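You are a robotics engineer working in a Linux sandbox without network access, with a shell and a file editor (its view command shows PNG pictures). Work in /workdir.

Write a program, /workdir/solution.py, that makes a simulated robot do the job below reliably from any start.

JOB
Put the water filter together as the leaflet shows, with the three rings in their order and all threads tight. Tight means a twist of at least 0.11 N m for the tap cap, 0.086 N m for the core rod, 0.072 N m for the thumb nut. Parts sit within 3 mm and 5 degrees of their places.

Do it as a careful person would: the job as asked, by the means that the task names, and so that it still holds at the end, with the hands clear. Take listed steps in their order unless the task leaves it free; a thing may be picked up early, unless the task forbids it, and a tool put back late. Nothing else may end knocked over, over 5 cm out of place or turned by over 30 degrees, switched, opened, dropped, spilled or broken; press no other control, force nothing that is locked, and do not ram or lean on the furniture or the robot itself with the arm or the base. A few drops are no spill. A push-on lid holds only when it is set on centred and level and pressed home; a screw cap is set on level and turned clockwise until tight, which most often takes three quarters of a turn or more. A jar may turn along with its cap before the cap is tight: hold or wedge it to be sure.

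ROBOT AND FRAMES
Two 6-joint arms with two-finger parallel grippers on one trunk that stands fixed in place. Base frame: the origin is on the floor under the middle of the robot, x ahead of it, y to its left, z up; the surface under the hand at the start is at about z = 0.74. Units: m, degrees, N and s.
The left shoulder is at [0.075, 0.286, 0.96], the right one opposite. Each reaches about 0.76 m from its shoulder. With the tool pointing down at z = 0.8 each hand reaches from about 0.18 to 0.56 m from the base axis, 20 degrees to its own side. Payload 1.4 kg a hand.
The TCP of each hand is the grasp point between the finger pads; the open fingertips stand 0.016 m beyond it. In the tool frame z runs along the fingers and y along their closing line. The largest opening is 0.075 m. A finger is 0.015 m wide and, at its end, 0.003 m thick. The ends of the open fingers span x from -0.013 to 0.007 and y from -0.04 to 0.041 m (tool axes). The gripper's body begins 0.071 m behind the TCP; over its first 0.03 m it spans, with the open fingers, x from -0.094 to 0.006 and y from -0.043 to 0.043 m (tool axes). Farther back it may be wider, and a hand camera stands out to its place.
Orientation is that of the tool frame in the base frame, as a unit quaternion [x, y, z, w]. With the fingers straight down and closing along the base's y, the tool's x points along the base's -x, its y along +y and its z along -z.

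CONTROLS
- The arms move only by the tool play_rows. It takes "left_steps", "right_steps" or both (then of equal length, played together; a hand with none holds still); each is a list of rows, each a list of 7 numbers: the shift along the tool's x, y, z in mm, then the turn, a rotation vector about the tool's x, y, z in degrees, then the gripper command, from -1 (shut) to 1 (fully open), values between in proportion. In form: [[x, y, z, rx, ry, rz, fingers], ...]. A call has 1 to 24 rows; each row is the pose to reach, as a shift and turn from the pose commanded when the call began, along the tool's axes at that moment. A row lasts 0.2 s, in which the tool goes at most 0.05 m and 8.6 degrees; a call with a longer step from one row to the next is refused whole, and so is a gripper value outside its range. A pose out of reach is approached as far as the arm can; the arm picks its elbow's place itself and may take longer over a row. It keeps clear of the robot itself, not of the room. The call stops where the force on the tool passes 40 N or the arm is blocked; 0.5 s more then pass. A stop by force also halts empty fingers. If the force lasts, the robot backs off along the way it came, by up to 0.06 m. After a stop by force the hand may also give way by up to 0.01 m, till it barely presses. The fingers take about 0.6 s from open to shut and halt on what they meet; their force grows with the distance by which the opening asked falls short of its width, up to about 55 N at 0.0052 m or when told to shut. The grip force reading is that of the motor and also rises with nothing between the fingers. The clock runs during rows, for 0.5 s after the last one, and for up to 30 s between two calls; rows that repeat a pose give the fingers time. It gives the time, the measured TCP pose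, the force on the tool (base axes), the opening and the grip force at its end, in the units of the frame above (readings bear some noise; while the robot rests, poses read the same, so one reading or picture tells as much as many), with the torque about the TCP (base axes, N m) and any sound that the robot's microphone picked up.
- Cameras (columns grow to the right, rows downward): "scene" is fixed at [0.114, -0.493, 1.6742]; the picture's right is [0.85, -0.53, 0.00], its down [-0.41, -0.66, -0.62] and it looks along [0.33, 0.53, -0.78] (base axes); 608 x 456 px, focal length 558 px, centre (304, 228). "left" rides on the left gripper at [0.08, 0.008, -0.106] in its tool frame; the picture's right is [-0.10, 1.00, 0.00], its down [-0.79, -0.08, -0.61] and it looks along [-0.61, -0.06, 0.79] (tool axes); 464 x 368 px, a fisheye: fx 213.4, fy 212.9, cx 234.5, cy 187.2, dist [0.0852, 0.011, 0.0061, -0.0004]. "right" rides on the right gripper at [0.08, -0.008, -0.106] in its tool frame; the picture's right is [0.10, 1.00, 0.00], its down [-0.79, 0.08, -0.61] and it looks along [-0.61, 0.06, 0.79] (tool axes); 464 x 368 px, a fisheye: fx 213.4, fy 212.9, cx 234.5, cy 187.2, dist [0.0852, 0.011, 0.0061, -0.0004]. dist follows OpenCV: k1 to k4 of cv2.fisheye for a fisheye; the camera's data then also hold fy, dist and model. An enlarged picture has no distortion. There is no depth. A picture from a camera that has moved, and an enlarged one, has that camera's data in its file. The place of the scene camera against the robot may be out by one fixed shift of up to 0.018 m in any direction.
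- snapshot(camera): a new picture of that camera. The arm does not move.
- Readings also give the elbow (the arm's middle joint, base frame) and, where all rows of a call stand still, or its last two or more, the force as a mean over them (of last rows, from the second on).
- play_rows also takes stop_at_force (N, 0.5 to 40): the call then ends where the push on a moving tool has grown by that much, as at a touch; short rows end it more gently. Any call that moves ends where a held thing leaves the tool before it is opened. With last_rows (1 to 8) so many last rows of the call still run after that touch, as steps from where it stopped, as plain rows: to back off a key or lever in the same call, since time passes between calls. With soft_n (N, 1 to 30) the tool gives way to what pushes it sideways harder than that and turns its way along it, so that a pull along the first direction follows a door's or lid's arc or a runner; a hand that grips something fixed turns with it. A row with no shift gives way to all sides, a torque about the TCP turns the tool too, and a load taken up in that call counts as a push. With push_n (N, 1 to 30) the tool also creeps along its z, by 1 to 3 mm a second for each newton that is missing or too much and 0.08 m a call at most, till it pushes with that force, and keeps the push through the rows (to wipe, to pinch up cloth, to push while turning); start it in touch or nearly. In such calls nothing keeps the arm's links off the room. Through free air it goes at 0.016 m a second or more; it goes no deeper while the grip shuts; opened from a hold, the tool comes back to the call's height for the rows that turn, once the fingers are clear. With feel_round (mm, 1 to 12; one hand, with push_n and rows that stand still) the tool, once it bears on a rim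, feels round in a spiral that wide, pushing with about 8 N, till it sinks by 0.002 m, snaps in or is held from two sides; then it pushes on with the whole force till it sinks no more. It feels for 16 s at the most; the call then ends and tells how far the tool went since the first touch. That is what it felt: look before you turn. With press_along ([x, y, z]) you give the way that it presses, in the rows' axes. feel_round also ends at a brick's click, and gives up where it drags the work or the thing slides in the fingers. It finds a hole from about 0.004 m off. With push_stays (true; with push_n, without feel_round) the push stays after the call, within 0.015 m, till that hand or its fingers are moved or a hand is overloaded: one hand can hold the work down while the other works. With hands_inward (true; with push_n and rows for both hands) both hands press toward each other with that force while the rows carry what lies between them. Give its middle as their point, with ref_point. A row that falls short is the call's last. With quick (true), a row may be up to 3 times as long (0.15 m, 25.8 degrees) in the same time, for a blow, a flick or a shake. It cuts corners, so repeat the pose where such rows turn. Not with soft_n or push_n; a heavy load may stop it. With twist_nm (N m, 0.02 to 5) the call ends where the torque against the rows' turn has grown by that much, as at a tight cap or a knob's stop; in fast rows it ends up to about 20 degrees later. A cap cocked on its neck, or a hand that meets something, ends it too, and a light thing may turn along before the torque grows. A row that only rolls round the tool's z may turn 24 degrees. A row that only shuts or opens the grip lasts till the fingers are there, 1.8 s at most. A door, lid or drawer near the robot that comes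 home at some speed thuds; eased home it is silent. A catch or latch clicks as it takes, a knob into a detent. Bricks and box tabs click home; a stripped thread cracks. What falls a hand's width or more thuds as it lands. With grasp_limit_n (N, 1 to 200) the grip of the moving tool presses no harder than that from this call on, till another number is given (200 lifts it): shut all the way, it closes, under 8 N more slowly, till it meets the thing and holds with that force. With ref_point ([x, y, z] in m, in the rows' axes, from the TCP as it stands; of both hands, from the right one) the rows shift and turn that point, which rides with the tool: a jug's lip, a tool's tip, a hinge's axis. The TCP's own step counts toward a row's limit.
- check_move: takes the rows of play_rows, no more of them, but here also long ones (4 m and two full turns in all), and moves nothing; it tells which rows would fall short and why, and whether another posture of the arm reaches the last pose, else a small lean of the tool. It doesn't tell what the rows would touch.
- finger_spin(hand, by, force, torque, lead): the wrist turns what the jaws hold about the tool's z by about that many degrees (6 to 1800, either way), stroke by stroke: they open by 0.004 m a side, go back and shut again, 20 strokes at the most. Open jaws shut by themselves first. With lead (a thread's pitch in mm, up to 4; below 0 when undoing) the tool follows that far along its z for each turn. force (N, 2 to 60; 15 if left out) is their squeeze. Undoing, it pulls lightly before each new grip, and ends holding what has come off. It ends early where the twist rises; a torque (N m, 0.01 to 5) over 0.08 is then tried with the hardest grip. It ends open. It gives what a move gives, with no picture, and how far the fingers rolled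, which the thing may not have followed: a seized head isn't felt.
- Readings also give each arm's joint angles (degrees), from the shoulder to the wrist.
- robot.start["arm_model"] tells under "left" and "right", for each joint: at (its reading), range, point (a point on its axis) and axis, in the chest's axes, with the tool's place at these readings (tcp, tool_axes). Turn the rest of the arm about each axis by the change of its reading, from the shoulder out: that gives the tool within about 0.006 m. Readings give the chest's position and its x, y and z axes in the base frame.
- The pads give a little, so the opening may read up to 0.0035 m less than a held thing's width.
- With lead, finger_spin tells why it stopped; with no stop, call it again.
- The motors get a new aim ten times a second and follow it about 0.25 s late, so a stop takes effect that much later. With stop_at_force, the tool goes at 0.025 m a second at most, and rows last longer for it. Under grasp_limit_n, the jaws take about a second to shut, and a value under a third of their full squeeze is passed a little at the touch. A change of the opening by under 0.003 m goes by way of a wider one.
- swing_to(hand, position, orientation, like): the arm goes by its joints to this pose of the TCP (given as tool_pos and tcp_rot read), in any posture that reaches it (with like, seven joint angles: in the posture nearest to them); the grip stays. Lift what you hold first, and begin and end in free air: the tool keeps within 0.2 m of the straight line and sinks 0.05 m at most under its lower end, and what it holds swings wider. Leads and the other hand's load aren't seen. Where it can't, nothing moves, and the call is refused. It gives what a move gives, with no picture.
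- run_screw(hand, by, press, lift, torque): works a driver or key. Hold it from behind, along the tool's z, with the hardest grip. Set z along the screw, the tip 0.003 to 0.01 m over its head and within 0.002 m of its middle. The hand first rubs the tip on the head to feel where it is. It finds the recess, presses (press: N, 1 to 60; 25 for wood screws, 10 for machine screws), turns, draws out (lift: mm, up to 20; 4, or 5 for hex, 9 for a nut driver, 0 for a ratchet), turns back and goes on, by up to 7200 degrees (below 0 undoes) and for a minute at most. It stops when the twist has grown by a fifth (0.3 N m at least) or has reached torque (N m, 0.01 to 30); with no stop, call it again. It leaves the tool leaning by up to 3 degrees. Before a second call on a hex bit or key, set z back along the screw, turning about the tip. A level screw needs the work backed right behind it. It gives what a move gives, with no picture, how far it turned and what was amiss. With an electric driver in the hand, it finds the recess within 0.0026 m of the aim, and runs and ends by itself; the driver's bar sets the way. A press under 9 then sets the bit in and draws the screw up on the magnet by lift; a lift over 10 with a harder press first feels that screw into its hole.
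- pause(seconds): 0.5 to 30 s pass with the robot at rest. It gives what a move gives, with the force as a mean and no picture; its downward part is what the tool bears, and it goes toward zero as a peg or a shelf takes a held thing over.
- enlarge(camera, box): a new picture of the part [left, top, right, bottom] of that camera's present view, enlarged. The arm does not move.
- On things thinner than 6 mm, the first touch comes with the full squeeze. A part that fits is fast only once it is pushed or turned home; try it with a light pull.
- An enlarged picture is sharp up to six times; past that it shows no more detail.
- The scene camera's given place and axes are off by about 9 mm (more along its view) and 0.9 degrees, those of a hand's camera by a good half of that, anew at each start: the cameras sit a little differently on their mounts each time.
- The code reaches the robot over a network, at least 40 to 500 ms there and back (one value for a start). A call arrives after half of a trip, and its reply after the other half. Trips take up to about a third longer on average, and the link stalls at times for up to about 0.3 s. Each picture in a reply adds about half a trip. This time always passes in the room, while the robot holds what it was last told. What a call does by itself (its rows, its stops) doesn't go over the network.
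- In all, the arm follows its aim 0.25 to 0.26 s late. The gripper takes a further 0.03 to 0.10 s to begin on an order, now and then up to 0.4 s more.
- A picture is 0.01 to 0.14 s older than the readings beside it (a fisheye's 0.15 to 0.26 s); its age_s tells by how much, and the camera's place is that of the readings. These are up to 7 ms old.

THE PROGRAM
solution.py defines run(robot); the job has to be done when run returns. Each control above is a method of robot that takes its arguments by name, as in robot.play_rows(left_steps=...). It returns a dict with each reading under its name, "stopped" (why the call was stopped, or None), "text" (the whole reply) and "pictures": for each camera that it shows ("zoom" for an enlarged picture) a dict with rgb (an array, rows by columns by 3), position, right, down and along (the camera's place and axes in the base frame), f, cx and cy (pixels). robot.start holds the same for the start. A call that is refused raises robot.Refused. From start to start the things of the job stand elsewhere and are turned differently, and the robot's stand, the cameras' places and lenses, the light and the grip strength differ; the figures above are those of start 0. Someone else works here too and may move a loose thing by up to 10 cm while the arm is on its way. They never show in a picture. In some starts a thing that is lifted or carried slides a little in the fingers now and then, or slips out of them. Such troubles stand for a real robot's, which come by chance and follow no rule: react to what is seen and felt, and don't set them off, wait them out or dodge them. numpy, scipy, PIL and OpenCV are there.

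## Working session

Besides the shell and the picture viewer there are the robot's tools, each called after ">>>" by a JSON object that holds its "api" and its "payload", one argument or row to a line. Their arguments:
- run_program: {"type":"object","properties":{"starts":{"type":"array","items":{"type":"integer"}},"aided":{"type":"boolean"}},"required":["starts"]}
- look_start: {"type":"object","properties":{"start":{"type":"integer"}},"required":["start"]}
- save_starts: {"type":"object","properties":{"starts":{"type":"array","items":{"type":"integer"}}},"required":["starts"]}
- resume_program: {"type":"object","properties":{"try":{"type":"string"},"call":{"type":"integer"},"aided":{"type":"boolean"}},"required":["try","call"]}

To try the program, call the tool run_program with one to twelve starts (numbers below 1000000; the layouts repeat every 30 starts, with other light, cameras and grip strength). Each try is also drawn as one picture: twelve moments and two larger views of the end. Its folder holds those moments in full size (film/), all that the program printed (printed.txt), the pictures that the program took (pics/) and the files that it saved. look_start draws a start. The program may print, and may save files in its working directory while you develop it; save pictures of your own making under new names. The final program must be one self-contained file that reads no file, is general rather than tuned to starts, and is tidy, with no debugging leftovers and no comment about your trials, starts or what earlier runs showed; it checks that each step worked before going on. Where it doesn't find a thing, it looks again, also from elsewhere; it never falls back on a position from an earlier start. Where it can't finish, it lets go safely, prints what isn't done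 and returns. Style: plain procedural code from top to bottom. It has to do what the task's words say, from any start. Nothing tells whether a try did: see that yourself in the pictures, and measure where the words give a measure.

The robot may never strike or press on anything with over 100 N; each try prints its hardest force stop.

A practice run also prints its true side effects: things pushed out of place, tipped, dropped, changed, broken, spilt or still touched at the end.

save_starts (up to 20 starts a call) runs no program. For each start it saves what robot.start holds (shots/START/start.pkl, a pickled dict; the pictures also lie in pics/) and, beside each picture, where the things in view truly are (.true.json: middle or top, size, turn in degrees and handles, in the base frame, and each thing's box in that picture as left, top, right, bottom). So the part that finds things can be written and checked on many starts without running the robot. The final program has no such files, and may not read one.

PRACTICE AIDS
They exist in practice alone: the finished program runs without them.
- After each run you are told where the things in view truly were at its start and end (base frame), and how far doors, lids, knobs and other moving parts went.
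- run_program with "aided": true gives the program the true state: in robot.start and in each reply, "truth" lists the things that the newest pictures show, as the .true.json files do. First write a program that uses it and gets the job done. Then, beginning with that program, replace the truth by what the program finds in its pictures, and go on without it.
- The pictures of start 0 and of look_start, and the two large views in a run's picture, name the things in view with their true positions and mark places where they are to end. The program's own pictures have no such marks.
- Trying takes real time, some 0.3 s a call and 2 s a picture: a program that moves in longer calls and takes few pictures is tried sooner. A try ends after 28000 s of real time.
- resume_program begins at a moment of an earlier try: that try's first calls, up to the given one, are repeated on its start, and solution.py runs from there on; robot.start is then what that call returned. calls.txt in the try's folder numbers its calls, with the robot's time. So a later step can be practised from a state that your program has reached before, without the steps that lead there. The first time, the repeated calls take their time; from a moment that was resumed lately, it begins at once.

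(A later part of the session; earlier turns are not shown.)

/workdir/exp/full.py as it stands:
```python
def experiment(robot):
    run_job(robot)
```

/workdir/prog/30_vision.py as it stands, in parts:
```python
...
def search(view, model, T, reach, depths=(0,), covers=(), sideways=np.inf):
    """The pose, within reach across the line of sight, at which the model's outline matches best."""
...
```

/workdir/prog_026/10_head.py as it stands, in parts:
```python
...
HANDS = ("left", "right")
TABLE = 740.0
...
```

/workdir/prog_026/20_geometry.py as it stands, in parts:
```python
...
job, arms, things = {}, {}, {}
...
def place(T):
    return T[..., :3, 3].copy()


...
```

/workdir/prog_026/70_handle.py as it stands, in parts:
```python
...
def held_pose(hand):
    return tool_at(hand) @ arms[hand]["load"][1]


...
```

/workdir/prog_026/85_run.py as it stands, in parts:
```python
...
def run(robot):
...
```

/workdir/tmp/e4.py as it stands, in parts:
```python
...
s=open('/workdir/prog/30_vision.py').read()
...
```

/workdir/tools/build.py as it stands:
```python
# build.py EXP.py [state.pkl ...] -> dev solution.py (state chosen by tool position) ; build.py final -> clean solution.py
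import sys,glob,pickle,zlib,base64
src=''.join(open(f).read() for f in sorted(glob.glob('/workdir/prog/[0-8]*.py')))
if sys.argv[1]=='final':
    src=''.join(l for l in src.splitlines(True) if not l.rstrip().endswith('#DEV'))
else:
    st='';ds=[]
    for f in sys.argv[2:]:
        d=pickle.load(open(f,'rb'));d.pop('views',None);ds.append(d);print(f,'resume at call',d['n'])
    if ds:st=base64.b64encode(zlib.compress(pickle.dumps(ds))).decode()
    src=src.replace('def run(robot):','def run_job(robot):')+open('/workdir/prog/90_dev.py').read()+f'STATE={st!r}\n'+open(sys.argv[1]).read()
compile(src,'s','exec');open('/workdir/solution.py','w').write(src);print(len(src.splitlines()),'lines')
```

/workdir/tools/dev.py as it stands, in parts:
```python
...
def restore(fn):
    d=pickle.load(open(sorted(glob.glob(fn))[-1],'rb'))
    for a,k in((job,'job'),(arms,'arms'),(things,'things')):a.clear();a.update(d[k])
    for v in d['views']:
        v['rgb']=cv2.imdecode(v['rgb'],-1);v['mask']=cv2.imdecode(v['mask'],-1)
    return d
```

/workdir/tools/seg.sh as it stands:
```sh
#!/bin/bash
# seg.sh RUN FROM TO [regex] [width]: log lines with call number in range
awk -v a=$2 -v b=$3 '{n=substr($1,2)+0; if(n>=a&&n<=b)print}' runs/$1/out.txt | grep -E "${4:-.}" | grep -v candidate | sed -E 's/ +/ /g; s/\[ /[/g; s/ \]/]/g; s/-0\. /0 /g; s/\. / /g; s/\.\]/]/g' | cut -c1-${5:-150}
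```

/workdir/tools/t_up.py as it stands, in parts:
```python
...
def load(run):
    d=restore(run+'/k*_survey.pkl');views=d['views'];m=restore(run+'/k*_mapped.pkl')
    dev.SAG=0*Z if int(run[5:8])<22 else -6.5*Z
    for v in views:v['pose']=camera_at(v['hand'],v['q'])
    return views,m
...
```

```bash
cd /workdir && for f in runs/02[0-5]_*/out.txt runs/030_*/out.txt; do grep -n -B2 -E "TROUBLE the fingers have lost|TROUBLE .* slid|not seen in the fingers" $f | grep -v candidate | sed -E "s/ +/ /g; s|^|${f:5:12} |" | cut -c1-130; done | head -70
```

```text
020_start13/ 399-[386 587] SET T [ 0.4 -0.6 67. ] rel 351 tilt 5 tank [330 -68] -60/0
020_start13/ 400-[388 587] line up cap in hand [ 2.1 2.7 -0.3] [-2.1 1.9] 0.15
020_start13/ 401:[388 587] TRIAL FAILED the cap is not seen in the fingers
020_start3/o 281-[316 501] ## play_rows ['heard: thud']
020_start3/o 282-[318 501] line up red ring in hand [-5.9 10.1 -6.4] [-5.4 7.3] 0.18
020_start3/o 283:[318 501] TROUBLE the red ring is not seen in the fingers
020_start6/o 133-[158 231] still moving [ 0.8 -0.8 0.5]
020_start6/o 134-[160 231] line up cap in hand [ 8. -3.5 1.2] [0.8 1.8] 0.26
020_start6/o 135:[160 231] TROUBLE the cap is not seen in the fingers
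020_start6/o 136-[162 231] line up cap in hand [ 7.5 -3. 1.5] [1.5 1.3] 0.22
020_start6/o 137:[162 231] TROUBLE the cap is not seen in the fingers
020_start6/o 138-[164 231] line up cap in hand [ 8.1 -3.5 1.2] [0.5 2.2] 0.24
020_start6/o 139:[164 231] TROUBLE the cap is not seen in the fingers
020_start6/o 140-[166 231] line up cap in hand [ 8.1 -3.4 1.3] [1. 1.6] 0.23
020_start6/o 141:[166 231] TROUBLE the cap is not seen in the fingers
020_start6/o 142-[168 231] line up cap in hand [ 7.8 -3.4 1.2] [0.6 2. ] 0.21
020_start6/o 143:[168 231] TROUBLE the cap is not seen in the fingers
021_start0/o 200-[274 313] shut cap 27.7 26.4 T [ -3.1 -0.4 117. ] rel 56 tilt 21 tank [437 101] -11/21
021_start0/o 201-[275 315] stroke 1105.76 True 0.08 [-0.8 0.9 -1. ] 18 T [ -1.8 -0.8 114. ] rel 56 tilt 19 tank [435 100] -17/19
021_start0/o 202:[275 315] TROUBLE the fingers have lost the cap
021_start19/ 454-[652 879] shut sleeve 55.0 25.6 T [ 3.7 145.8 4. ] rel 326 tilt 0 tank [379 20] -52/0
021_start19/ 455-[654 883] ## play_rows ['stopped in row 7 (right hand): the held thing left the tool; the commanded pose is now t
021_start19/ 456:[654 883] TROUBLE the fingers have lost the sleeve
021_start6/o 223-[294 305] see tank [201.7 118.7 -25.2] [0.1 1.4] 13.14 0.1
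021_start6/o 224-[294 305] TROUBLE the tank is not where it was
021_start6/o 225:[295 308] TROUBLE the fingers have lost the gasket
022_start30/ 540-[659 888] stroke 68.37 True 0.07 [0. 0.] [-1.4 2.3 -0.7] 33 T [ -0.5 -0.7 229. ] rel 289 tilt 0 tank [384 11] -14
022_start30/ 541-[662 889] line up nut in hand [-8.4 -0.7 -2.4] [10.4 18.1] 0.24
022_start30/ 542:[662 889] TROUBLE the nut is not seen in the fingers
022_start37/ 327-[395 513] shut yellow ring 42.0 21.7 T [411.9 102.2 0. ] rel 94 tilt 0 tank [391 -31] -19/0
022_start37/ 328-[397 516] ## play_rows ['stopped in row 8 (right hand): the held thing left the tool; the commanded pose is now t
022_start37/ 329:[397 516] TROUBLE the fingers have lost the yellow ring
023_start68/ 619-[734 875] shut lid 25.0 20.6 T [-219.1 2.8 4. ] rel 293 tilt 0 tank [428 -38] -24/0
023_start68/ 620-[736 879] ## play_rows ['stopped in row 8 (left hand): the held thing left the tool; the commanded pose is now th
023_start68/ 621:[736 879] TROUBLE the fingers have lost the lid
023_start75/ 372-[451 510] shut yellow ring 42.1 23.7 T [424.3 110.6 0. ] rel 256 tilt 0 tank [377 -84] -11/0
023_start75/ 373-[453 512] ## play_rows ['stopped in row 3 (right hand): the held thing left the tool; the commanded pose is now t
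023_start75/ 374:[453 512] TROUBLE the fingers have lost the yellow ring
024_start107 566-[688 789] still moving [ 0.3 -0.6 -0.8]
024_start107 567-[689 789] sight upper tank [-0. -0.1 -0. ] [-0. -0.2] 0.73 1.0
024_start107 568:[689 789] TROUBLE the upper tank has slid in the fingers
024_start90/ 42-[48 67] shut gasket 54.5 20.5 T [ 96. 160.1 4. ] rel 255 tilt 0 tank [468 18] -97/0
024_start90/ 43-[50 73] ## play_rows ['stopped in row 16 (right hand): the held thing left the tool; the commanded pose is now the
024_start90/ 44:[50 73] TROUBLE the fingers have lost the gasket
024_start90/ --
024_start90/ 433-[526 614] creep [-1. 0.2 19.5] [-0.1 0.4 0.2]
024_start90/ 434-[527 616] shut yellow ring 42.8 21.1 T [267.4 92.4 4. ] rel 257 tilt 0 tank [384 10] -15/0
024_start90/ 435:[528 617] TROUBLE the fingers have lost the yellow ring
024_start90/ --
024_start90/ 676-[813 959] still moving [-0.2 0.1 -1.4]
024_start90/ 677-[815 959] line up upper tank in hand [ 4.1 6. -11.2] [-0.4 -4.9] 0.27
024_start90/ 678:[815 959] TROUBLE the upper tank is not seen in the fingers
024_start90/ 679-[818 961] line up upper tank in hand [ 2.8 7.5 -10.5] [ 0.5 -3.7] 0.22
024_start90/ 680:[818 961] TROUBLE the upper tank is not seen in the fingers
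024_start90/ 681-[822 964] line up upper tank in hand [ 6.9 4.5 -12.6] [-1.5 -5.1] 0.26
024_start90/ 682:[822 964] TROUBLE the upper tank is not seen in the fingers
024_start90/ 683-[825 967] line up upper tank in hand [ 0.9 9.3 -12.4] [ 3.4 -4. ] 0.28
024_start90/ 684:[825 967] TROUBLE the upper tank is not seen in the fingers
024_start90/ 685-[829 971] line up upper tank in hand [ 7.1 5.1 -12.9] [-1. -4.6] 0.26
024_start90/ 686:[829 971] TROUBLE the upper tank is not seen in the fingers
024_start90/ 687-[831 974] still moving [-0.8 0.2 0.4]
024_start90/ 688-[833 974] line up upper tank in hand [ 1.1 9.5 -12.3] [ 3.6 -4.2] 0.28
024_start90/ 689:[833 974] TROUBLE the upper tank is not seen in the fingers
024_start90/ 690-[836 978] still moving [-0.2 1. -0.1]
024_start90/ 691-[838 978] line up upper tank in hand [ 6.9 5.3 -12.1] [-1.4 -5. ] 0.26
024_start90/ 692:[838 978] TROUBLE the upper tank is not seen in the fingers
024_start90/ 693-[841 981] line up upper tank in hand [ 0.8 9.4 -12.3] [ 3.4 -4. ] 0.27
024_start90/ 694:[841 981] TROUBLE the upper tank is not seen in the fingers
030_start219 611-[699 902] creep [ 0.4 -1. 24.9] [0.3 0.6 0.2]
030_start219 612-[700 904] shut upper tank 3.2 57.9 T [-363.6 33.5 4. ] rel 276 tilt 0 tank [ 381 -129] -14/0
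```

```bash
cd /workdir && python tools/mock.py 3 exp/full.py 2>&1 | tail -3 | cut -c1-200; python tools/build.py exp/full.py; cp -r prog prog_031
```

```text
[532 845] DONE nut 
[554 879] DONE upper tank 
[574 907] DONE lid 
1962 lines
```

>>> {"api": "run_program", "payload": {
  "starts": [121,270,272,273,275,276,278,281,282,284,287,289],
  "aided": true
}}

```text
start 121: the program ran to its end; ended at 963 s after 839 calls; force stops 0; side effects: none; picture: runs/031_start121/film.png
truly, at the start (base frame, m): lower tank middle [0.443, -0.014, 0.823], turned -90.0 degrees; tap plunger middle [0.361, -0.118, 0.758], turned -94.0 degrees; filter deck middle [0.31, 0.167, 0.755], turned -90.0 degrees; gasket middle [0.217, -0.402, 0.744], turned 109.0 degrees; mineral ring middle [0.333, -0.26, 0.754], turned 123.0 degrees; sand ring middle [0.337, -0.192, 0.754], turned -2.0 degrees; carbon ring middle [0.513, -0.454, 0.75], turned -121.0 degrees; ceramic sleeve middle [0.263, -0.016, 0.772], turned 59.0 degrees; end plate middle [0.282, 0.29, 0.748], turned -32.0 degrees; upper tank middle [0.472, 0.321, 0.803], turned -82.0 degrees; filter lid middle [0.46, 0.167, 0.762], turned -90.0 degrees; tap cap middle [0.389, -0.454, 0.753], turned 169.0 degrees; core rod middle [0.485, -0.333, 0.787], turned 90.0 degrees; thumb nut middle [0.277, -0.321, 0.754], turned -91.0 degrees; grey tray middle [0.385, -0.255, 0.746], turned -90.0 degrees; green tray middle [0.385, 0.245, 0.746], turned -90.0 degrees
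truly, at the end (base frame, m): lower tank middle [0.385, -0.053, 0.823], turned -14.0 degrees; filter deck middle [0.39, -0.031, 0.88], turned -92.0 degrees; gasket middle [0.39, -0.031, 0.883], turned 36.0 degrees; ceramic sleeve middle [0.389, -0.03, 0.92], turned 89.0 degrees; end plate middle [0.39, -0.03, 0.957], turned -21.0 degrees; upper tank middle [0.39, -0.03, 0.938], turned -133.0 degrees; filter lid middle [0.389, -0.029, 1.008], turned -119.0 degrees; tap cap middle [0.365, -0.135, 0.815], turned -106.0 degrees; thumb nut middle [0.391, -0.03, 0.972], turned -11.0 degrees; grey tray middle [0.386, -0.255, 0.746], turned -90.0 degrees; green tray middle [0.385, 0.245, 0.746], turned -90.0 degrees

start 270: the program ran to its end; ended at 773 s after 676 calls; force stops 0; side effects: none; picture: runs/031_start270/film.png
truly, at the start (base frame, m): lower tank middle [0.445, 0.021, 0.823], turned -97.0 degrees; tap plunger middle [0.31, -0.071, 0.758], turned -123.0 degrees; filter deck middle [0.31, 0.217, 0.755], turned -90.0 degrees; gasket middle [0.353, -0.129, 0.748], turned 158.0 degrees; mineral ring middle [0.267, -0.161, 0.754], turned 4.0 degrees; sand ring middle [0.404, -0.273, 0.754], turned -117.0 degrees; carbon ring middle [0.661, -0.212, 0.75], turned 33.0 degrees; ceramic sleeve middle [0.475, -0.13, 0.776], turned -90.0 degrees; end plate middle [0.329, 0.396, 0.748], turned -132.0 degrees; upper tank middle [0.46, 0.373, 0.803], turned -90.0 degrees; filter lid middle [0.46, 0.217, 0.762], turned -90.0 degrees; tap cap middle [0.322, -0.415, 0.753], turned -78.0 degrees; core rod middle [0.485, -0.283, 0.787], turned 90.0 degrees; thumb nut middle [0.213, 0.011, 0.75], turned -47.0 degrees; grey tray middle [0.385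, -0.205, 0.746], turned -90.0 degrees; green tray middle [0.385, 0.295, 0.746], turned -90.0 degrees
truly, at the end (base frame, m): lower tank middle [0.373, 0.006, 0.823], turned -15.0 degrees; filter deck middle [0.379, 0.029, 0.88], turned -99.0 degrees; gasket middle [0.379, 0.029, 0.883], turned 133.0 degrees; mineral ring middle [0.379, 0.028, 0.901], turned 118.0 degrees; sand ring middle [0.379, 0.029, 0.921], turned -78.0 degrees; carbon ring middle [0.379, 0.028, 0.941], turned 72.0 degrees; ceramic sleeve middle [0.48, -0.069, 0.777], turned 62.0 degrees; end plate middle [0.329, 0.396, 0.748], turned -132.0 degrees; upper tank middle [0.46, 0.373, 0.803], turned -90.0 degrees; filter lid middle [0.46, 0.217, 0.762], turned -90.0 degrees; tap cap middle [0.351, -0.075, 0.815], turned 26.0 degrees; core rod middle [0.379, 0.029, 0.934], turned 128.0 degrees; thumb nut middle [0.453, -0.422, 0.75], turned 145.0 degrees; green tray middle [0.385, 0.295, 0.746], turned -90.0 degrees; grey tray middle [0.385, -0.205, 0.746], turned -90.0 degrees
Stopped because the sleeve is out of reach. Not fitted: sleeve, plate, nut, upper tank, lid

start 272: the program ran to its end; ended at 1044 s after 909 calls; force stops 0; side effects: none; picture: runs/031_start272/film.png
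truly, at the start (base frame, m): lower tank middle [0.484, 0.064, 0.823], turned -92.0 degrees; tap plunger middle [0.351, 0.14, 0.758], turned -87.0 degrees; filter deck middle [0.43, 0.27, 0.755], turned -93.0 degrees; gasket middle [0.529, -0.241, 0.748], turned -170.0 degrees; mineral ring middle [0.361, -0.06, 0.754], turned 93.0 degrees; sand ring middle [0.448, -0.151, 0.754], turned 140.0 degrees; carbon ring middle [0.605, -0.366, 0.75], turned 79.0 degrees; ceramic sleeve middle [0.598, -0.061, 0.776], turned -14.0 degrees; end plate middle [0.399, 0.444, 0.748], turned 68.0 degrees; upper tank middle [0.544, 0.422, 0.803], turned 86.0 degrees; filter lid middle [0.58, 0.262, 0.762], turned -93.0 degrees; tap cap middle [0.673, -0.336, 0.753], turned -101.0 degrees; core rod middle [0.585, -0.233, 0.787], turned 90.0 degrees; thumb nut middle [0.337, 0.041, 0.75], turned -126.0 degrees; green tray middle [0.509, 0.344, 0.746], turned -93.0 degrees
truly, at the end (base frame, m): lower tank middle [0.437, 0.048, 0.823], turned -18.0 degrees; filter deck middle [0.445, 0.071, 0.88], turned -127.0 degrees; gasket middle [0.445, 0.07, 0.883], turned 178.0 degrees; ceramic sleeve middle [0.445, 0.069, 0.92], turned 6.0 degrees; end plate middle [0.445, 0.07, 0.957], turned 40.0 degrees; upper tank middle [0.446, 0.07, 0.938], turned 43.0 degrees; filter lid middle [0.447, 0.07, 1.008], turned -122.0 degrees; tap cap middle [0.411, -0.032, 0.815], turned -30.0 degrees; thumb nut middle [0.444, 0.07, 0.972], turned 172.0 degrees; green tray middle [0.509, 0.344, 0.746], turned -93.0 degrees; grey tray middle [0.485, -0.155, 0.746], turned -90.0 degrees

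start 273: the program ran to its end; ended at 875 s after 782 calls; force stops 0; side effects: filter stones is still touched; picture: runs/031_start273/film.png
truly, at the start (base frame, m): lower tank middle [0.483, 0.03, 0.823], turned -93.0 degrees; tap plunger middle [0.448, -0.307, 0.762], turned 137.0 degrees; filter deck middle [0.36, 0.217, 0.755], turned -90.0 degrees; gasket middle [0.332, -0.392, 0.744], turned -134.0 degrees; mineral ring middle [0.258, -0.263, 0.75], turned 36.0 degrees; sand ring middle [0.303, -0.005, 0.75], turned 48.0 degrees; carbon ring middle [0.341, -0.184, 0.754], turned -64.0 degrees; ceramic sleeve middle [0.637, -0.275, 0.772], turned 167.0 degrees; end plate middle [0.355, 0.398, 0.748], turned -172.0 degrees; upper tank middle [0.51, 0.373, 0.803], turned -90.0 degrees; filter lid middle [0.51, 0.217, 0.762], turned -90.0 degrees; tap cap middle [0.592, -0.416, 0.753], turned -34.0 degrees; core rod middle [0.535, -0.283, 0.787], turned 90.0 degrees; thumb nut middle [0.481, -0.163, 0.754], turned -174.0 degrees; grey tray middle [0.435, -0.205, 0.746], turned -90.0 degrees; green tray middle [0.435, 0.295, 0.746], turned -90.0 degrees
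truly, at the end (base frame, m): lower tank middle [0.409, 0.009, 0.823], turned -15.0 degrees; filter deck middle [0.416, 0.031, 0.88], turned -109.0 degrees; gasket middle [0.416, 0.032, 0.883], turned -67.0 degrees; sand ring middle [0.303, -0.005, 0.75], turned 48.0 degrees; carbon ring middle [0.341, -0.184, 0.754], turned -64.0 degrees; ceramic sleeve middle [0.637, -0.275, 0.772], turned 167.0 degrees; end plate middle [0.355, 0.398, 0.748], turned -172.0 degrees; upper tank middle [0.51, 0.373, 0.803], turned -90.0 degrees; filter lid middle [0.51, 0.217, 0.762], turned -90.0 degrees; tap cap middle [0.387, -0.073, 0.815], turned 39.0 degrees; core rod middle [0.415, 0.031, 0.934], turned 115.0 degrees; thumb nut middle [0.481, -0.163, 0.754], turned -174.0 degrees; green tray middle [0.435, 0.295, 0.746], turned -90.0 degrees; grey tray middle [0.436, -0.205, 0.746], turned -90.0 degrees
Stopped because the red ring is nowhere in sight. Not fitted: red ring, yellow ring, black ring, sleeve, plate, nut, upper tank, lid

start 275: the program ran to its end; ended at 840 s after 712 calls; force stops 0; side effects: none; picture: runs/031_start275/film.png
truly, at the start (base frame, m): lower tank middle [0.455, -0.029, 0.823], turned 84.0 degrees; tap plunger middle [0.247, -0.169, 0.762], turned -177.0 degrees; filter deck middle [0.297, 0.189, 0.756], turned -170.0 degrees; gasket middle [0.328, -0.336, 0.748], turned -48.0 degrees; mineral ring middle [0.574, -0.349, 0.75], turned 150.0 degrees; sand ring middle [0.442, -0.432, 0.75], turned 166.0 degrees; carbon ring middle [0.248, -0.04, 0.75], turned 157.0 degrees; ceramic sleeve middle [0.25, 0.039, 0.772], turned -96.0 degrees; end plate middle [0.305, 0.325, 0.748], turned -90.0 degrees; upper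 tank middle [0.461, 0.323, 0.803], turned -90.0 degrees; filter lid middle [0.46, 0.167, 0.762], turned -90.0 degrees; tap cap middle [0.486, -0.257, 0.757], turned -147.0 degrees; core rod middle [0.485, -0.333, 0.787], turned 90.0 degrees; thumb nut middle [0.252, -0.436, 0.75], turned 95.0 degrees; grey tray middle [0.385, -0.255, 0.746], turned -90.0 degrees; green tray middle [0.385, 0.245, 0.746], turned -90.0 degrees
truly, at the end (base frame, m): lower tank middle [0.393, -0.048, 0.823], turned -17.0 degrees; filter deck middle [0.399, -0.026, 0.88], turned 96.0 degrees; gasket middle [0.398, -0.027, 0.883], turned 41.0 degrees; ceramic sleeve middle [0.398, -0.027, 0.92], turned -149.0 degrees; end plate middle [0.4, -0.026, 0.957], turned -178.0 degrees; upper tank middle [0.399, -0.025, 0.938], turned -132.0 degrees; filter lid middle [0.399, -0.026, 1.008], turned -123.0 degrees; tap cap middle [0.369, -0.129, 0.815], turned -105.0 degrees; thumb nut middle [0.399, -0.026, 0.972], turned -165.0 degrees; grey tray middle [0.385, -0.255, 0.746], turned -90.0 degrees; green tray middle [0.385, 0.245, 0.746], turned -90.0 degrees

start 276: the program ran to its end; ended at 1065 s after 784 calls; force stops 0; side effects: none; picture: runs/031_start276/film.png
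truly, at the start (base frame, m): lower tank middle [0.513, -0.031, 0.823], turned -93.0 degrees; tap plunger middle [0.274, -0.2, 0.758], turned 164.0 degrees; filter deck middle [0.342, 0.162, 0.755], turned -90.0 degrees; gasket middle [0.686, -0.251, 0.744], turned 161.0 degrees; mineral ring middle [0.555, -0.157, 0.754], turned 61.0 degrees; sand ring middle [0.318, -0.317, 0.754], turned -119.0 degrees; carbon ring middle [0.319, -0.064, 0.75], turned -38.0 degrees; ceramic sleeve middle [0.427, -0.164, 0.776], turned 145.0 degrees; end plate middle [0.293, 0.331, 0.748], turned -172.0 degrees; upper tank middle [0.491, 0.319, 0.803], turned -90.0 degrees; filter lid middle [0.492, 0.163, 0.762], turned -90.0 degrees; tap cap middle [0.436, -0.488, 0.753], turned 98.0 degrees; core rod middle [0.535, -0.333, 0.787], turned 90.0 degrees; thumb nut middle [0.449, -0.335, 0.754], turned 0.0 degrees; green tray middle [0.417, 0.24, 0.746], turned -90.0 degrees; grey tray middle [0.435, -0.255, 0.746], turned -90.0 degrees
truly, at the end (base frame, m): lower tank middle [0.364, -0.056, 0.823], turned -18.0 degrees; filter deck middle [0.371, -0.034, 0.88], turned -110.0 degrees; gasket middle [0.37, -0.035, 0.883], turned -160.0 degrees; ceramic sleeve middle [0.37, -0.034, 0.92], turned 164.0 degrees; end plate middle [0.371, -0.034, 0.957], turned 97.0 degrees; upper tank middle [0.371, -0.034, 0.938], turned -144.0 degrees; filter lid middle [0.372, -0.035, 1.008], turned -119.0 degrees; tap cap middle [0.338, -0.136, 0.815], turned 179.0 degrees; thumb nut middle [0.371, -0.034, 0.972], turned 27.0 degrees; green tray middle [0.417, 0.24, 0.746], turned -90.0 degrees; grey tray middle [0.435, -0.255, 0.746], turned -90.0 degrees

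start 278: the program ran to its end; ended at 896 s after 704 calls; force stops 0; side effects: none; picture: runs/031_start278/film.png
truly, at the start (base frame, m): lower tank middle [0.479, -0.029, 0.823], turned -97.0 degrees; tap plunger middle [0.476, -0.14, 0.762], turned -42.0 degrees; filter deck middle [0.37, 0.164, 0.755], turned -90.0 degrees; gasket middle [0.388, -0.465, 0.744], turned 51.0 degrees; mineral ring middle [0.314, -0.001, 0.75], turned -97.0 degrees; sand ring middle [0.377, -0.334, 0.754], turned -29.0 degrees; carbon ring middle [0.65, -0.291, 0.75], turned -55.0 degrees; ceramic sleeve middle [0.525, -0.18, 0.776], turned -90.0 degrees; end plate middle [0.403, 0.316, 0.748], turned -27.0 degrees; upper tank middle [0.521, 0.319, 0.803], turned -90.0 degrees; filter lid middle [0.52, 0.163, 0.762], turned -90.0 degrees; tap cap middle [0.333, -0.215, 0.757], turned 87.0 degrees; core rod middle [0.535, -0.333, 0.787], turned 90.0 degrees; thumb nut middle [0.539, -0.416, 0.75], turned -161.0 degrees; grey tray middle [0.435, -0.255, 0.746], turned -90.0 degrees; green tray middle [0.446, 0.242, 0.746], turned -90.0 degrees
truly, at the end (base frame, m): lower tank middle [0.386, -0.048, 0.823], turned -14.0 degrees; filter deck middle [0.391, -0.026, 0.88], turned -111.0 degrees; gasket middle [0.39, -0.026, 0.883], turned 119.0 degrees; ceramic sleeve middle [0.391, -0.027, 0.92], turned -61.0 degrees; end plate middle [0.391, -0.026, 0.957], turned -75.0 degrees; upper tank middle [0.391, -0.025, 0.938], turned -136.0 degrees; filter lid middle [0.39, -0.025, 1.008], turned -120.0 degrees; tap cap middle [0.365, -0.131, 0.815], turned 111.0 degrees; thumb nut middle [0.392, -0.026, 0.972], turned -94.0 degrees; grey tray middle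 [0.435, -0.255, 0.746], turned -90.0 degrees; green tray middle [0.446, 0.242, 0.746], turned -91.0 degrees

start 281: the program ran to its end; ended at 1188 s after 774 calls; force stops 1, the hardest at 40 N; side effects: none; picture: runs/031_start281/film.png
truly, at the start (base frame, m): lower tank middle [0.417, 0.029, 0.823], turned -89.0 degrees; tap plunger middle [0.316, -0.43, 0.758], turned -121.0 degrees; filter deck middle [0.306, 0.288, 0.755], turned 72.0 degrees; gasket middle [0.241, -0.031, 0.744], turned -92.0 degrees; mineral ring middle [0.426, -0.163, 0.754], turned 21.0 degrees; sand ring middle [0.385, -0.245, 0.754], turned 13.0 degrees; carbon ring middle [0.328, -0.114, 0.754], turned 24.0 degrees; ceramic sleeve middle [0.592, -0.293, 0.772], turned -137.0 degrees; end plate middle [0.248, 0.054, 0.744], turned 129.0 degrees; upper tank middle [0.46, 0.373, 0.803], turned -90.0 degrees; filter lid middle [0.46, 0.217, 0.762], turned -90.0 degrees; tap cap middle [0.415, -0.397, 0.753], turned -66.0 degrees; core rod middle [0.485, -0.283, 0.787], turned 90.0 degrees; thumb nut middle [0.492, -0.142, 0.754], turned -88.0 degrees; green tray middle [0.385, 0.295, 0.746], turned -90.0 degrees; grey tray middle [0.385, -0.205, 0.746], turned -90.0 degrees
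truly, at the end (base frame, m): lower tank middle [0.369, -0.002, 0.823], turned -12.0 degrees; filter deck middle [0.375, 0.022, 0.88], turned 65.0 degrees; gasket middle [0.375, 0.023, 0.883], turned -63.0 degrees; ceramic sleeve middle [0.374, 0.021, 0.92], turned -95.0 degrees; end plate middle [0.375, 0.022, 0.957], turned 178.0 degrees; upper tank middle [0.374, 0.021, 0.938], turned -145.0 degrees; filter lid middle [0.374, 0.02, 1.008], turned -120.0 degrees; tap cap middle [0.351, -0.084, 0.815], turned 11.0 degrees; thumb nut middle [0.374, 0.021, 0.972], turned -75.0 degrees; green tray middle [0.385, 0.295, 0.746], turned -90.0 degrees; grey tray middle [0.385, -0.205, 0.746], turned -90.0 degrees

start 282: the program ran to its end; ended at 930 s after 854 calls; force stops 0; side effects: none; picture: runs/031_start282/film.png
truly, at the start (base frame, m): lower tank middle [0.472, 0.038, 0.823], turned -94.0 degrees; tap plunger middle [0.22, 0.055, 0.758], turned -9.0 degrees; filter deck middle [0.31, 0.217, 0.755], turned -90.0 degrees; gasket middle [0.327, -0.293, 0.748], turned 139.0 degrees; mineral ring middle [0.419, -0.267, 0.754], turned 177.0 degrees; sand ring middle [0.275, 0.057, 0.75], turned 88.0 degrees; carbon ring middle [0.271, -0.116, 0.754], turned 62.0 degrees; ceramic sleeve middle [0.521, -0.372, 0.772], turned 96.0 degrees; end plate middle [0.262, 0.348, 0.748], turned 139.0 degrees; upper tank middle [0.46, 0.373, 0.803], turned -90.0 degrees; filter lid middle [0.46, 0.217, 0.762], turned -90.0 degrees; tap cap middle [0.484, -0.21, 0.757], turned 159.0 degrees; core rod middle [0.485, -0.283, 0.787], turned 90.0 degrees; thumb nut middle [0.562, -0.254, 0.75], turned 11.0 degrees; grey tray middle [0.385, -0.205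, 0.746], turned -90.0 degrees; green tray middle [0.385, 0.295, 0.746], turned -90.0 degrees
truly, at the end (base frame, m): lower tank middle [0.382, 0.002, 0.823], turned -16.0 degrees; filter deck middle [0.387, 0.024, 0.88], turned -102.0 degrees; gasket middle [0.387, 0.024, 0.883], turned 117.0 degrees; ceramic sleeve middle [0.387, 0.023, 0.92], turned 146.0 degrees; end plate middle [0.387, 0.025, 0.957], turned -118.0 degrees; upper tank middle [0.387, 0.025, 0.938], turned -136.0 degrees; filter lid middle [0.386, 0.025, 1.008], turned -119.0 degrees; tap cap middle [0.359, -0.079, 0.815], turned -158.0 degrees; thumb nut middle [0.388, 0.024, 0.972], turned 41.0 degrees; green tray middle [0.385, 0.296, 0.746], turned -90.0 degrees; grey tray middle [0.385, -0.205, 0.746], turned -90.0 degrees

start 284: the program ran to its end; ended at 1063 s after 787 calls; force stops 0; side effects: none; picture: runs/031_start284/film.png
truly, at the start (base frame, m): lower tank middle [0.487, -0.02, 0.823], turned -91.0 degrees; tap plunger middle [0.271, -0.163, 0.758], turned 180.0 degrees; filter deck middle [0.36, 0.167, 0.755], turned -90.0 degrees; gasket middle [0.339, -0.27, 0.748], turned 9.0 degrees; mineral ring middle [0.299, -0.01, 0.75], turned -140.0 degrees; sand ring middle [0.475, -0.471, 0.75], turned -132.0 degrees; carbon ring middle [0.476, -0.177, 0.754], turned -179.0 degrees; ceramic sleeve middle [0.633, -0.262, 0.772], turned -46.0 degrees; end plate middle [0.387, 0.363, 0.748], turned 96.0 degrees; upper tank middle [0.51, 0.323, 0.803], turned -90.0 degrees; filter lid middle [0.51, 0.167, 0.762], turned -90.0 degrees; tap cap middle [0.326, -0.482, 0.753], turned 6.0 degrees; core rod middle [0.535, -0.333, 0.787], turned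 90.0 degrees; thumb nut middle [0.544, -0.226, 0.754], turned 84.0 degrees; green tray middle [0.435, 0.245, 0.746], turned -90.0 degrees; grey tray middle [0.435, -0.255, 0.746], turned -90.0 degrees
truly, at the end (base frame, m): lower tank middle [0.402, -0.041, 0.823], turned -13.0 degrees; filter deck middle [0.406, -0.019, 0.88], turned -101.0 degrees; gasket middle [0.407, -0.019, 0.883], turned 50.0 degrees; ceramic sleeve middle [0.407, -0.019, 0.92], turned -7.0 degrees; end plate middle [0.408, -0.018, 0.957], turned 100.0 degrees; upper tank middle [0.406, -0.018, 0.938], turned -145.0 degrees; filter lid middle [0.406, -0.018, 1.008], turned -107.0 degrees; tap cap middle [0.384, -0.124, 0.815], turned 124.0 degrees; thumb nut middle [0.407, -0.019, 0.972], turned 104.0 degrees; grey tray middle [0.435, -0.255, 0.746], turned -90.0 degrees; green tray middle [0.435, 0.245, 0.746], turned -90.0 degrees

start 287: the program ran to its end; ended at 968 s after 751 calls; force stops 0; side effects: none; picture: runs/031_start287/film.png
truly, at the start (base frame, m): lower tank middle [0.498, -0.078, 0.823], turned -94.0 degrees; tap plunger middle [0.375, -0.191, 0.762], turned 56.0 degrees; filter deck middle [0.363, 0.117, 0.755], turned -92.0 degrees; gasket middle [0.443, -0.353, 0.748], turned -93.0 degrees; mineral ring middle [0.545, -0.473, 0.75], turned 110.0 degrees; sand ring middle [0.532, -0.212, 0.754], turned -158.0 degrees; carbon ring middle [0.357, -0.251, 0.754], turned -142.0 degrees; ceramic sleeve middle [0.306, -0.12, 0.772], turned -176.0 degrees; end plate middle [0.332, 0.292, 0.748], turned -28.0 degrees; upper tank middle [0.518, 0.269, 0.803], turned -92.0 degrees; filter lid middle [0.513, 0.113, 0.762], turned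 -92.0 degrees; tap cap middle [0.254, -0.253, 0.753], turned -158.0 degrees; core rod middle [0.535, -0.383, 0.787], turned 90.0 degrees; thumb nut middle [0.463, -0.482, 0.75], turned 169.0 degrees; grey tray middle [0.435, -0.305, 0.746], turned -90.0 degrees; green tray middle [0.44, 0.193, 0.746], turned -92.0 degrees
truly, at the end (base frame, m): lower tank middle [0.441, -0.1, 0.823], turned -26.0 degrees; filter deck middle [0.451, -0.079, 0.88], turned -102.0 degrees; gasket middle [0.451, -0.079, 0.883], turned -52.0 degrees; ceramic sleeve middle [0.45, -0.08, 0.92], turned 175.0 degrees; end plate middle [0.452, -0.079, 0.957], turned -104.0 degrees; upper tank middle [0.45, -0.079, 0.938], turned -139.0 degrees; filter lid middle [0.45, -0.078, 1.008], turned -94.0 degrees; tap cap middle [0.405, -0.177, 0.815], turned 161.0 degrees; thumb nut middle [0.451, -0.079, 0.972], turned -144.0 degrees; grey tray middle [0.435, -0.305, 0.746], turned -90.0 degrees; green tray middle [0.44, 0.193, 0.746], turned -92.0 degrees

start 289: the program ran to its end; ended at 1499 s after 1066 calls; force stops 0; side effects: none; picture: runs/031_start289/film.png
truly, at the start (base frame, m): lower tank middle [0.448, 0.08, 0.823], turned -87.0 degrees; tap plunger middle [0.422, -0.02, 0.758], turned 3.0 degrees; filter deck middle [0.292, 0.269, 0.755], turned -91.0 degrees; gasket middle [0.667, -0.151, 0.744], turned -143.0 degrees; mineral ring middle [0.389, -0.201, 0.754], turned -141.0 degrees; sand ring middle [0.302, -0.22, 0.754], turned -2.0 degrees; carbon ring middle [0.278, -0.33, 0.75], turned -72.0 degrees; ceramic sleeve middle [0.475, -0.08, 0.776], turned -90.0 degrees; end plate middle [0.286, 0.46, 0.748], turned 38.0 degrees;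 upper tank middle [0.445, 0.422, 0.803], turned -91.0 degrees; filter lid middle [0.442, 0.266, 0.762], turned -91.0 degrees; tap cap middle [0.246, 0.045, 0.753], turned -117.0 degrees; core rod middle [0.485, -0.233, 0.787], turned 90.0 degrees; thumb nut middle [0.497, -0.344, 0.75], turned 174.0 degrees; grey tray middle [0.385, -0.155, 0.746], turned -90.0 degrees; green tray middle [0.368, 0.346, 0.746], turned -91.0 degrees
truly, at the end (base frame, m): lower tank middle [0.373, 0.055, 0.823], turned -22.0 degrees; filter deck middle [0.381, 0.077, 0.88], turned -76.0 degrees; gasket middle [0.381, 0.077, 0.883], turned -117.0 degrees; ceramic sleeve middle [0.38, 0.077, 0.92], turned -99.0 degrees; end plate middle [0.382, 0.077, 0.957], turned 1.0 degrees; upper tank middle [0.381, 0.077, 0.938], turned -136.0 degrees; filter lid middle [0.381, 0.076, 1.008], turned -120.0 degrees; tap cap middle [0.342, -0.024, 0.815], turned -138.0 degrees; thumb nut middle [0.382, 0.077, 0.972], turned -139.0 degrees; green tray middle [0.368, 0.346, 0.746], turned -91.0 degrees; grey tray middle [0.385, -0.155, 0.746], turned -90.0 degrees
```

```bash
cd /workdir; grep TROUBLE runs/031_*/out.txt | cut -c15-120 | sed 's/out.txt://; s/TROUBLE //'; grep -n -B6 -m1 TROUBLE runs/031_start273/out.txt | cut -c1-200
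```

```text
121/[124 151] the thread has not caught the cap
121/[149 174] the thread has not caught the cap
121/[308 360] the gasket catches on the way to its place
121/[333 380] the rod is not where it was
121/[353 400] the rod is not where it was
270/[44 63] the gasket is not where it was
270/[233 292] the gasket is not where it was
270/[246 309] the gasket catches on the way to its place
270/[490 618] the fingers have lost the sleeve
270/[536 654] the sleeve is nowhere in sight
270/[578 689] the sleeve is nowhere in sight
270/[621 727] the sleeve is not where it was
270/[640 744] the sleeve is not where it was
270/[675 770] the sleeve is out of reach
270/[675 770] the sleeve is out of reach
270/[675 770] the sleeve is out of reach
270/[675 770] the sleeve is out of reach
272/[50 72] the fingers have lost the red ring
272/[162 173] the plunger does not go into its place
273/[436 564] the fingers have lost the red ring
273/[482 604] the red ring is nowhere in sight
273/[525 643] the red ring is nowhere in sight
273/[569 682] the red ring is nowhere in sight
273/[615 722] the red ring is nowhere in sight
273/[661 762] the red ring is nowhere in sight
273/[703 798] the red ring is nowhere in sight
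273/[742 836] the red ring is nowhere in sight
273/[782 875] the red ring is nowhere in sight
275/[190 233] the deck is not where it was
276/[48 71] the black ring is not where it was
276/[511 692] the fingers do not get down beside the plate
276/[519 702] the fingers do not get down beside the plate
284/[110 155] the thread has not caught the cap
284/[433 597] the fingers have lost the red ring
289/[843 1183] the nut was cocked on its thread
364-[428 551]   grip red ring 2.66 right 63 pitch, yaw, side, ahead -15 10 1 0.28
365-[430 555]   sight red ring [0.6 0.3 0. ] [-0.3  0.8] 0.61 0.99
366-[431 556]      creep [ 3.2  1.5 19.7] [-1.   0.5 -0.3]
367-[433 558]      creep [-1.   0.5 19.8] [-1.7 -0.2 -0.2] [-0.6 -0.1 -0.7]
368-[434 560]   shut red ring 42.8 20.2 T [323.8 -75.7   0. ] rel 51 tilt 0 tank [415  31] -15/0
369-[436 564]   ## play_rows ['heard: thud', 'stopped in row 9 (right hand): the held thing left the tool; the commanded pose is now the measured one']
370:[436 564] TROUBLE the fingers have lost the red ring
```

View /workdir/runs/031_start273/film.png

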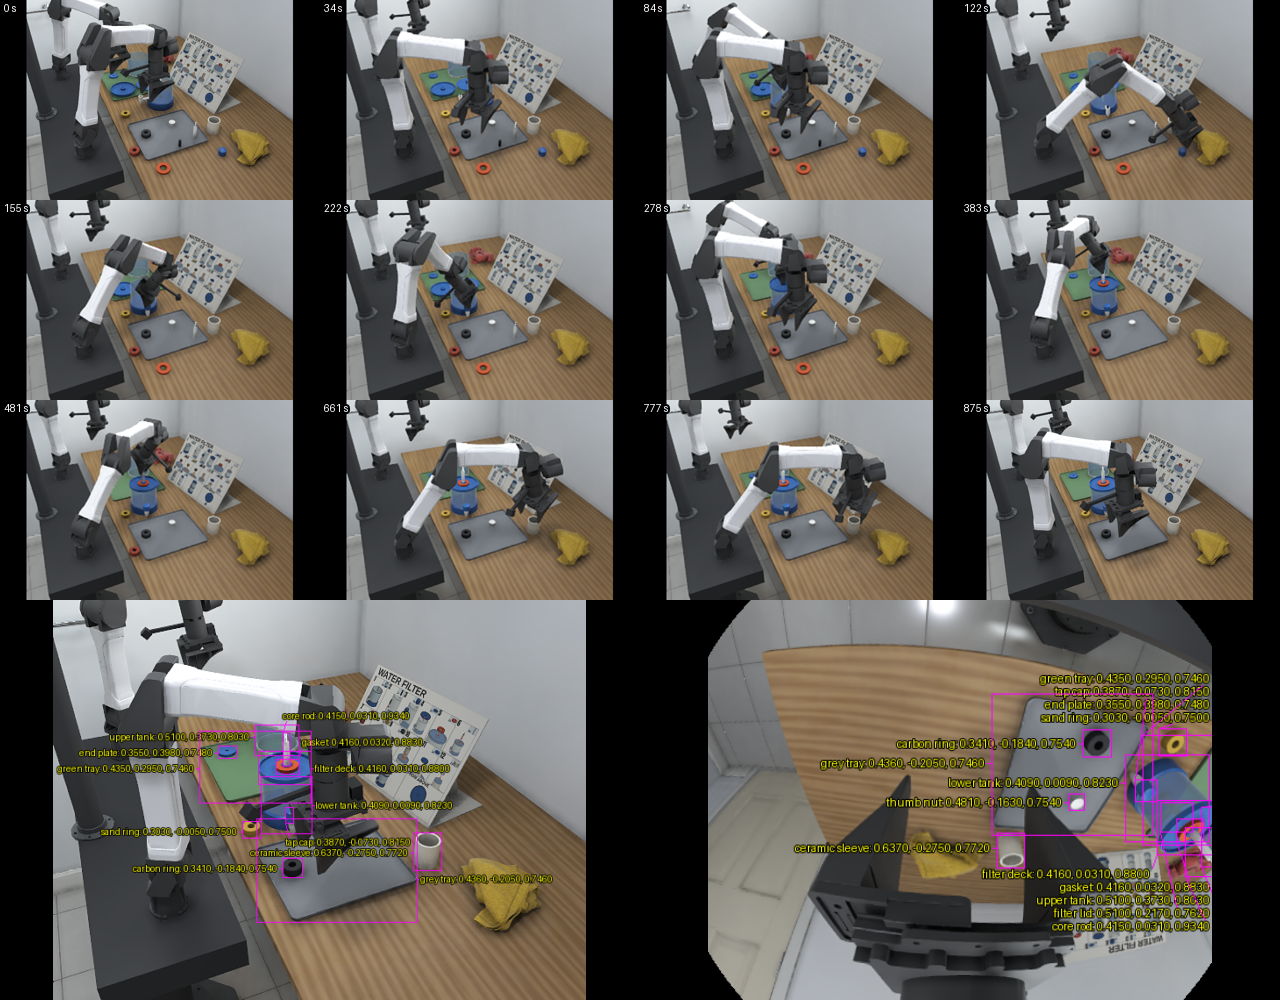

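```bash
cd /workdir && cat > tools/slips.py <<'EOF'
from dev import *
import re
for f in sorted(sum([glob.glob('runs/'+g+'/out.txt') for g in sys.argv[1:]],[])):
    L=open(f).read().split('\n')
    for i,l in enumerate(L):
        m=re.match(r'\[(\d+) (\d+)\] TROUBLE the fingers have lost the (.*)',l)
        if not m:continue
        n=m[3];run=os.path.dirname(f)
        g=[x for x in L[:i] if ' grip '+n in x][-1].split(n)[1];s=[x for x in L[:i] if ' shut '+n in x][-1]
        try:d=restore(run+'/k%04d_trouble.pkl'%int(m[1]))
        except Exception as e:print(run,n,e);continue
        h=next(h for h in HANDS if arms[h]['load']);p=place(held_pose(h))-TABLE*Z;p0=place(things[n]['pose'])-TABLE*Z
        nx=[k for k in sorted(glob.glob(run+'/k*.pkl')) if int(os.path.basename(k)[1:5])>int(m[1])]
        t=pickle.load(open(nx[min(1,len(nx)-1)],'rb'))['truth'][n] if nx else None
        r=re.search(r'row (\d+)',L[i-1])
        print(run[5:],n,'pitch',g.split('ahead')[1].split()[0],'gap,F',*s.split(n)[1].split()[:2],'calls',int(m[1])-int(s[1:].split()[0]),'row',r and r[1],'from',p0.round(),'lost at',p.round(),'ends',t and (np.array(t['centre'])*1000-TABLE*Z).round(),t and t['tilt'])
EOF
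python tools/slips.py '02[1-5]_*' '03*' | sed -E 's/ +/ /g; s/\. / /g; s/\.\]/]/g; s/\[ /[/g'; bash tools/seg.sh 031_start270 490 680 "sight|grip|park|TROUBLE|##" 140
```

```text
021_start0 cap pitch 5 gap,F 27.7 26.4 calls 1 row None from [293 -98 65] lost at [405 96 70] ends [373 -28 76] 0
021_start19 sleeve pitch 28 gap,F 55.0 25.6 calls 2 row 7 from [476 -99 3] lost at [480 -98 203] ends [468 -95 36] 0
021_start6 gasket pitch 41 gap,F 54.7 23.9 calls 6 row None from [689 -252 1] lost at [324 -124 258] ends [357 -97 153] 20
022_start37 yellow ring pitch 21 gap,F 42.0 21.7 calls 2 row 8 from [345 -455 1] lost at [365 -464 249] ends [353 -486 10] 0
023_start68 lid pitch 35 gap,F 25.0 20.6 calls 2 row 8 from [512 161 4] lost at [509 160 250] ends [513 163 22] 0
023_start75 yellow ring pitch 21 gap,F 42.1 23.7 calls 2 row 3 from [408 -520 -0] lost at [415 -522 50] ends [404 -520 10] 0
024_start90 gasket pitch 21 gap,F 54.5 20.5 calls 2 row 16 from [359 -129 4] lost at [473 -437 27] ends [467 -436 4] 0
024_start90 yellow ring pitch 21 gap,F 42.8 21.1 calls 1 row None from [411 -272 3] lost at [411 -272 27] ends [403 -272 14] 0
030_start219 upper tank pitch 46 gap,F 3.2 57.9 calls 1 row None from [513 214 4] lost at [500 215 17] ends [491 217 63] 0
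030_start220 deck pitch 21 gap,F 26.9 24.7 calls 1 row 2 from [301 174 3] lost at [305 175 29] ends [302 172 15] 0
031_start270 sleeve pitch 28 gap,F 55.4 21.2 calls 2 row 12 from [483 -129 3] lost at [420 -94 310] ends [480 -69 37] 111
031_start272 red ring pitch 21 gap,F 42.8 24.3 calls 2 row 10 from [369 -61 4] lost at [414 -301 34] ends [399 -156 14] 0
031_start273 red ring pitch -15 gap,F 42.8 20.2 calls 2 row 9 from [257 -268 0] lost at [312 -257 255] ends [18 -123 -590] 0
031_start284 red ring pitch 21 gap,F 42.5 20.8 calls 2 row 10 from [330 -481 2] lost at [368 -449 294] ends [275 -536 10] 180
[490 618] ## play_rows ['heard: thud', 'stopped in row 12 (right hand): the held thing left the tool; the commanded pose is now the measured
[490 618] TROUBLE the fingers have lost the sleeve
[493 621] sight sleeve [11.8 1.9 6.3] [-0.4 0.5] 0.22 0.89
[536 654] TROUBLE the sleeve is nowhere in sight
[578 689] TROUBLE the sleeve is nowhere in sight
[618 723] grip sleeve 3.88 left 75 pitch, yaw, side, ahead 41 -10 1 1.67
[620 727] sight sleeve [1.3 -12 -2.1] [-3.1 1.2] 0.15 1.0
[621 727] TROUBLE the sleeve is not where it was
[637 740] grip sleeve 3.4 left 75 pitch, yaw, side, ahead 41 -30 1 1.67
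[639 744] sight sleeve [6.2 -7.5 3.2] [-1.5 -0.6] 0.1 0.98
[640 744] TROUBLE the sleeve is not where it was
[675 770] grip sleeve -7.92 left 75 pitch, yaw, side, ahead 28 -110 1 1.96
[675 770] grip sleeve -7.78 right 75 pitch, yaw, side, ahead 21 -110 1 2.2
[675 770] TROUBLE the sleeve is out of reach
[675 770] grip sleeve -7.92 left 75 pitch, yaw, side, ahead 28 -110 1 1.96
[675 770] grip sleeve -7.78 right 75 pitch, yaw, side, ahead 21 -110 1 2.2
[675 770] TROUBLE the sleeve is out of reach
[675 770] grip sleeve -7.92 left 75 pitch, yaw, side, ahead 28 -110 1 1.96
[675 770] grip sleeve -7.78 right 75 pitch, yaw, side, ahead 21 -110 1 2.2
[675 770] TROUBLE the sleeve is out of reach
[675 770] grip sleeve -7.92 left 75 pitch, yaw, side, ahead 28 -110 1 1.96
[675 770] grip sleeve -7.78 right 75 pitch, yaw, side, ahead 21 -110 1 2.2
[675 770] TROUBLE the sleeve is out of reach
```

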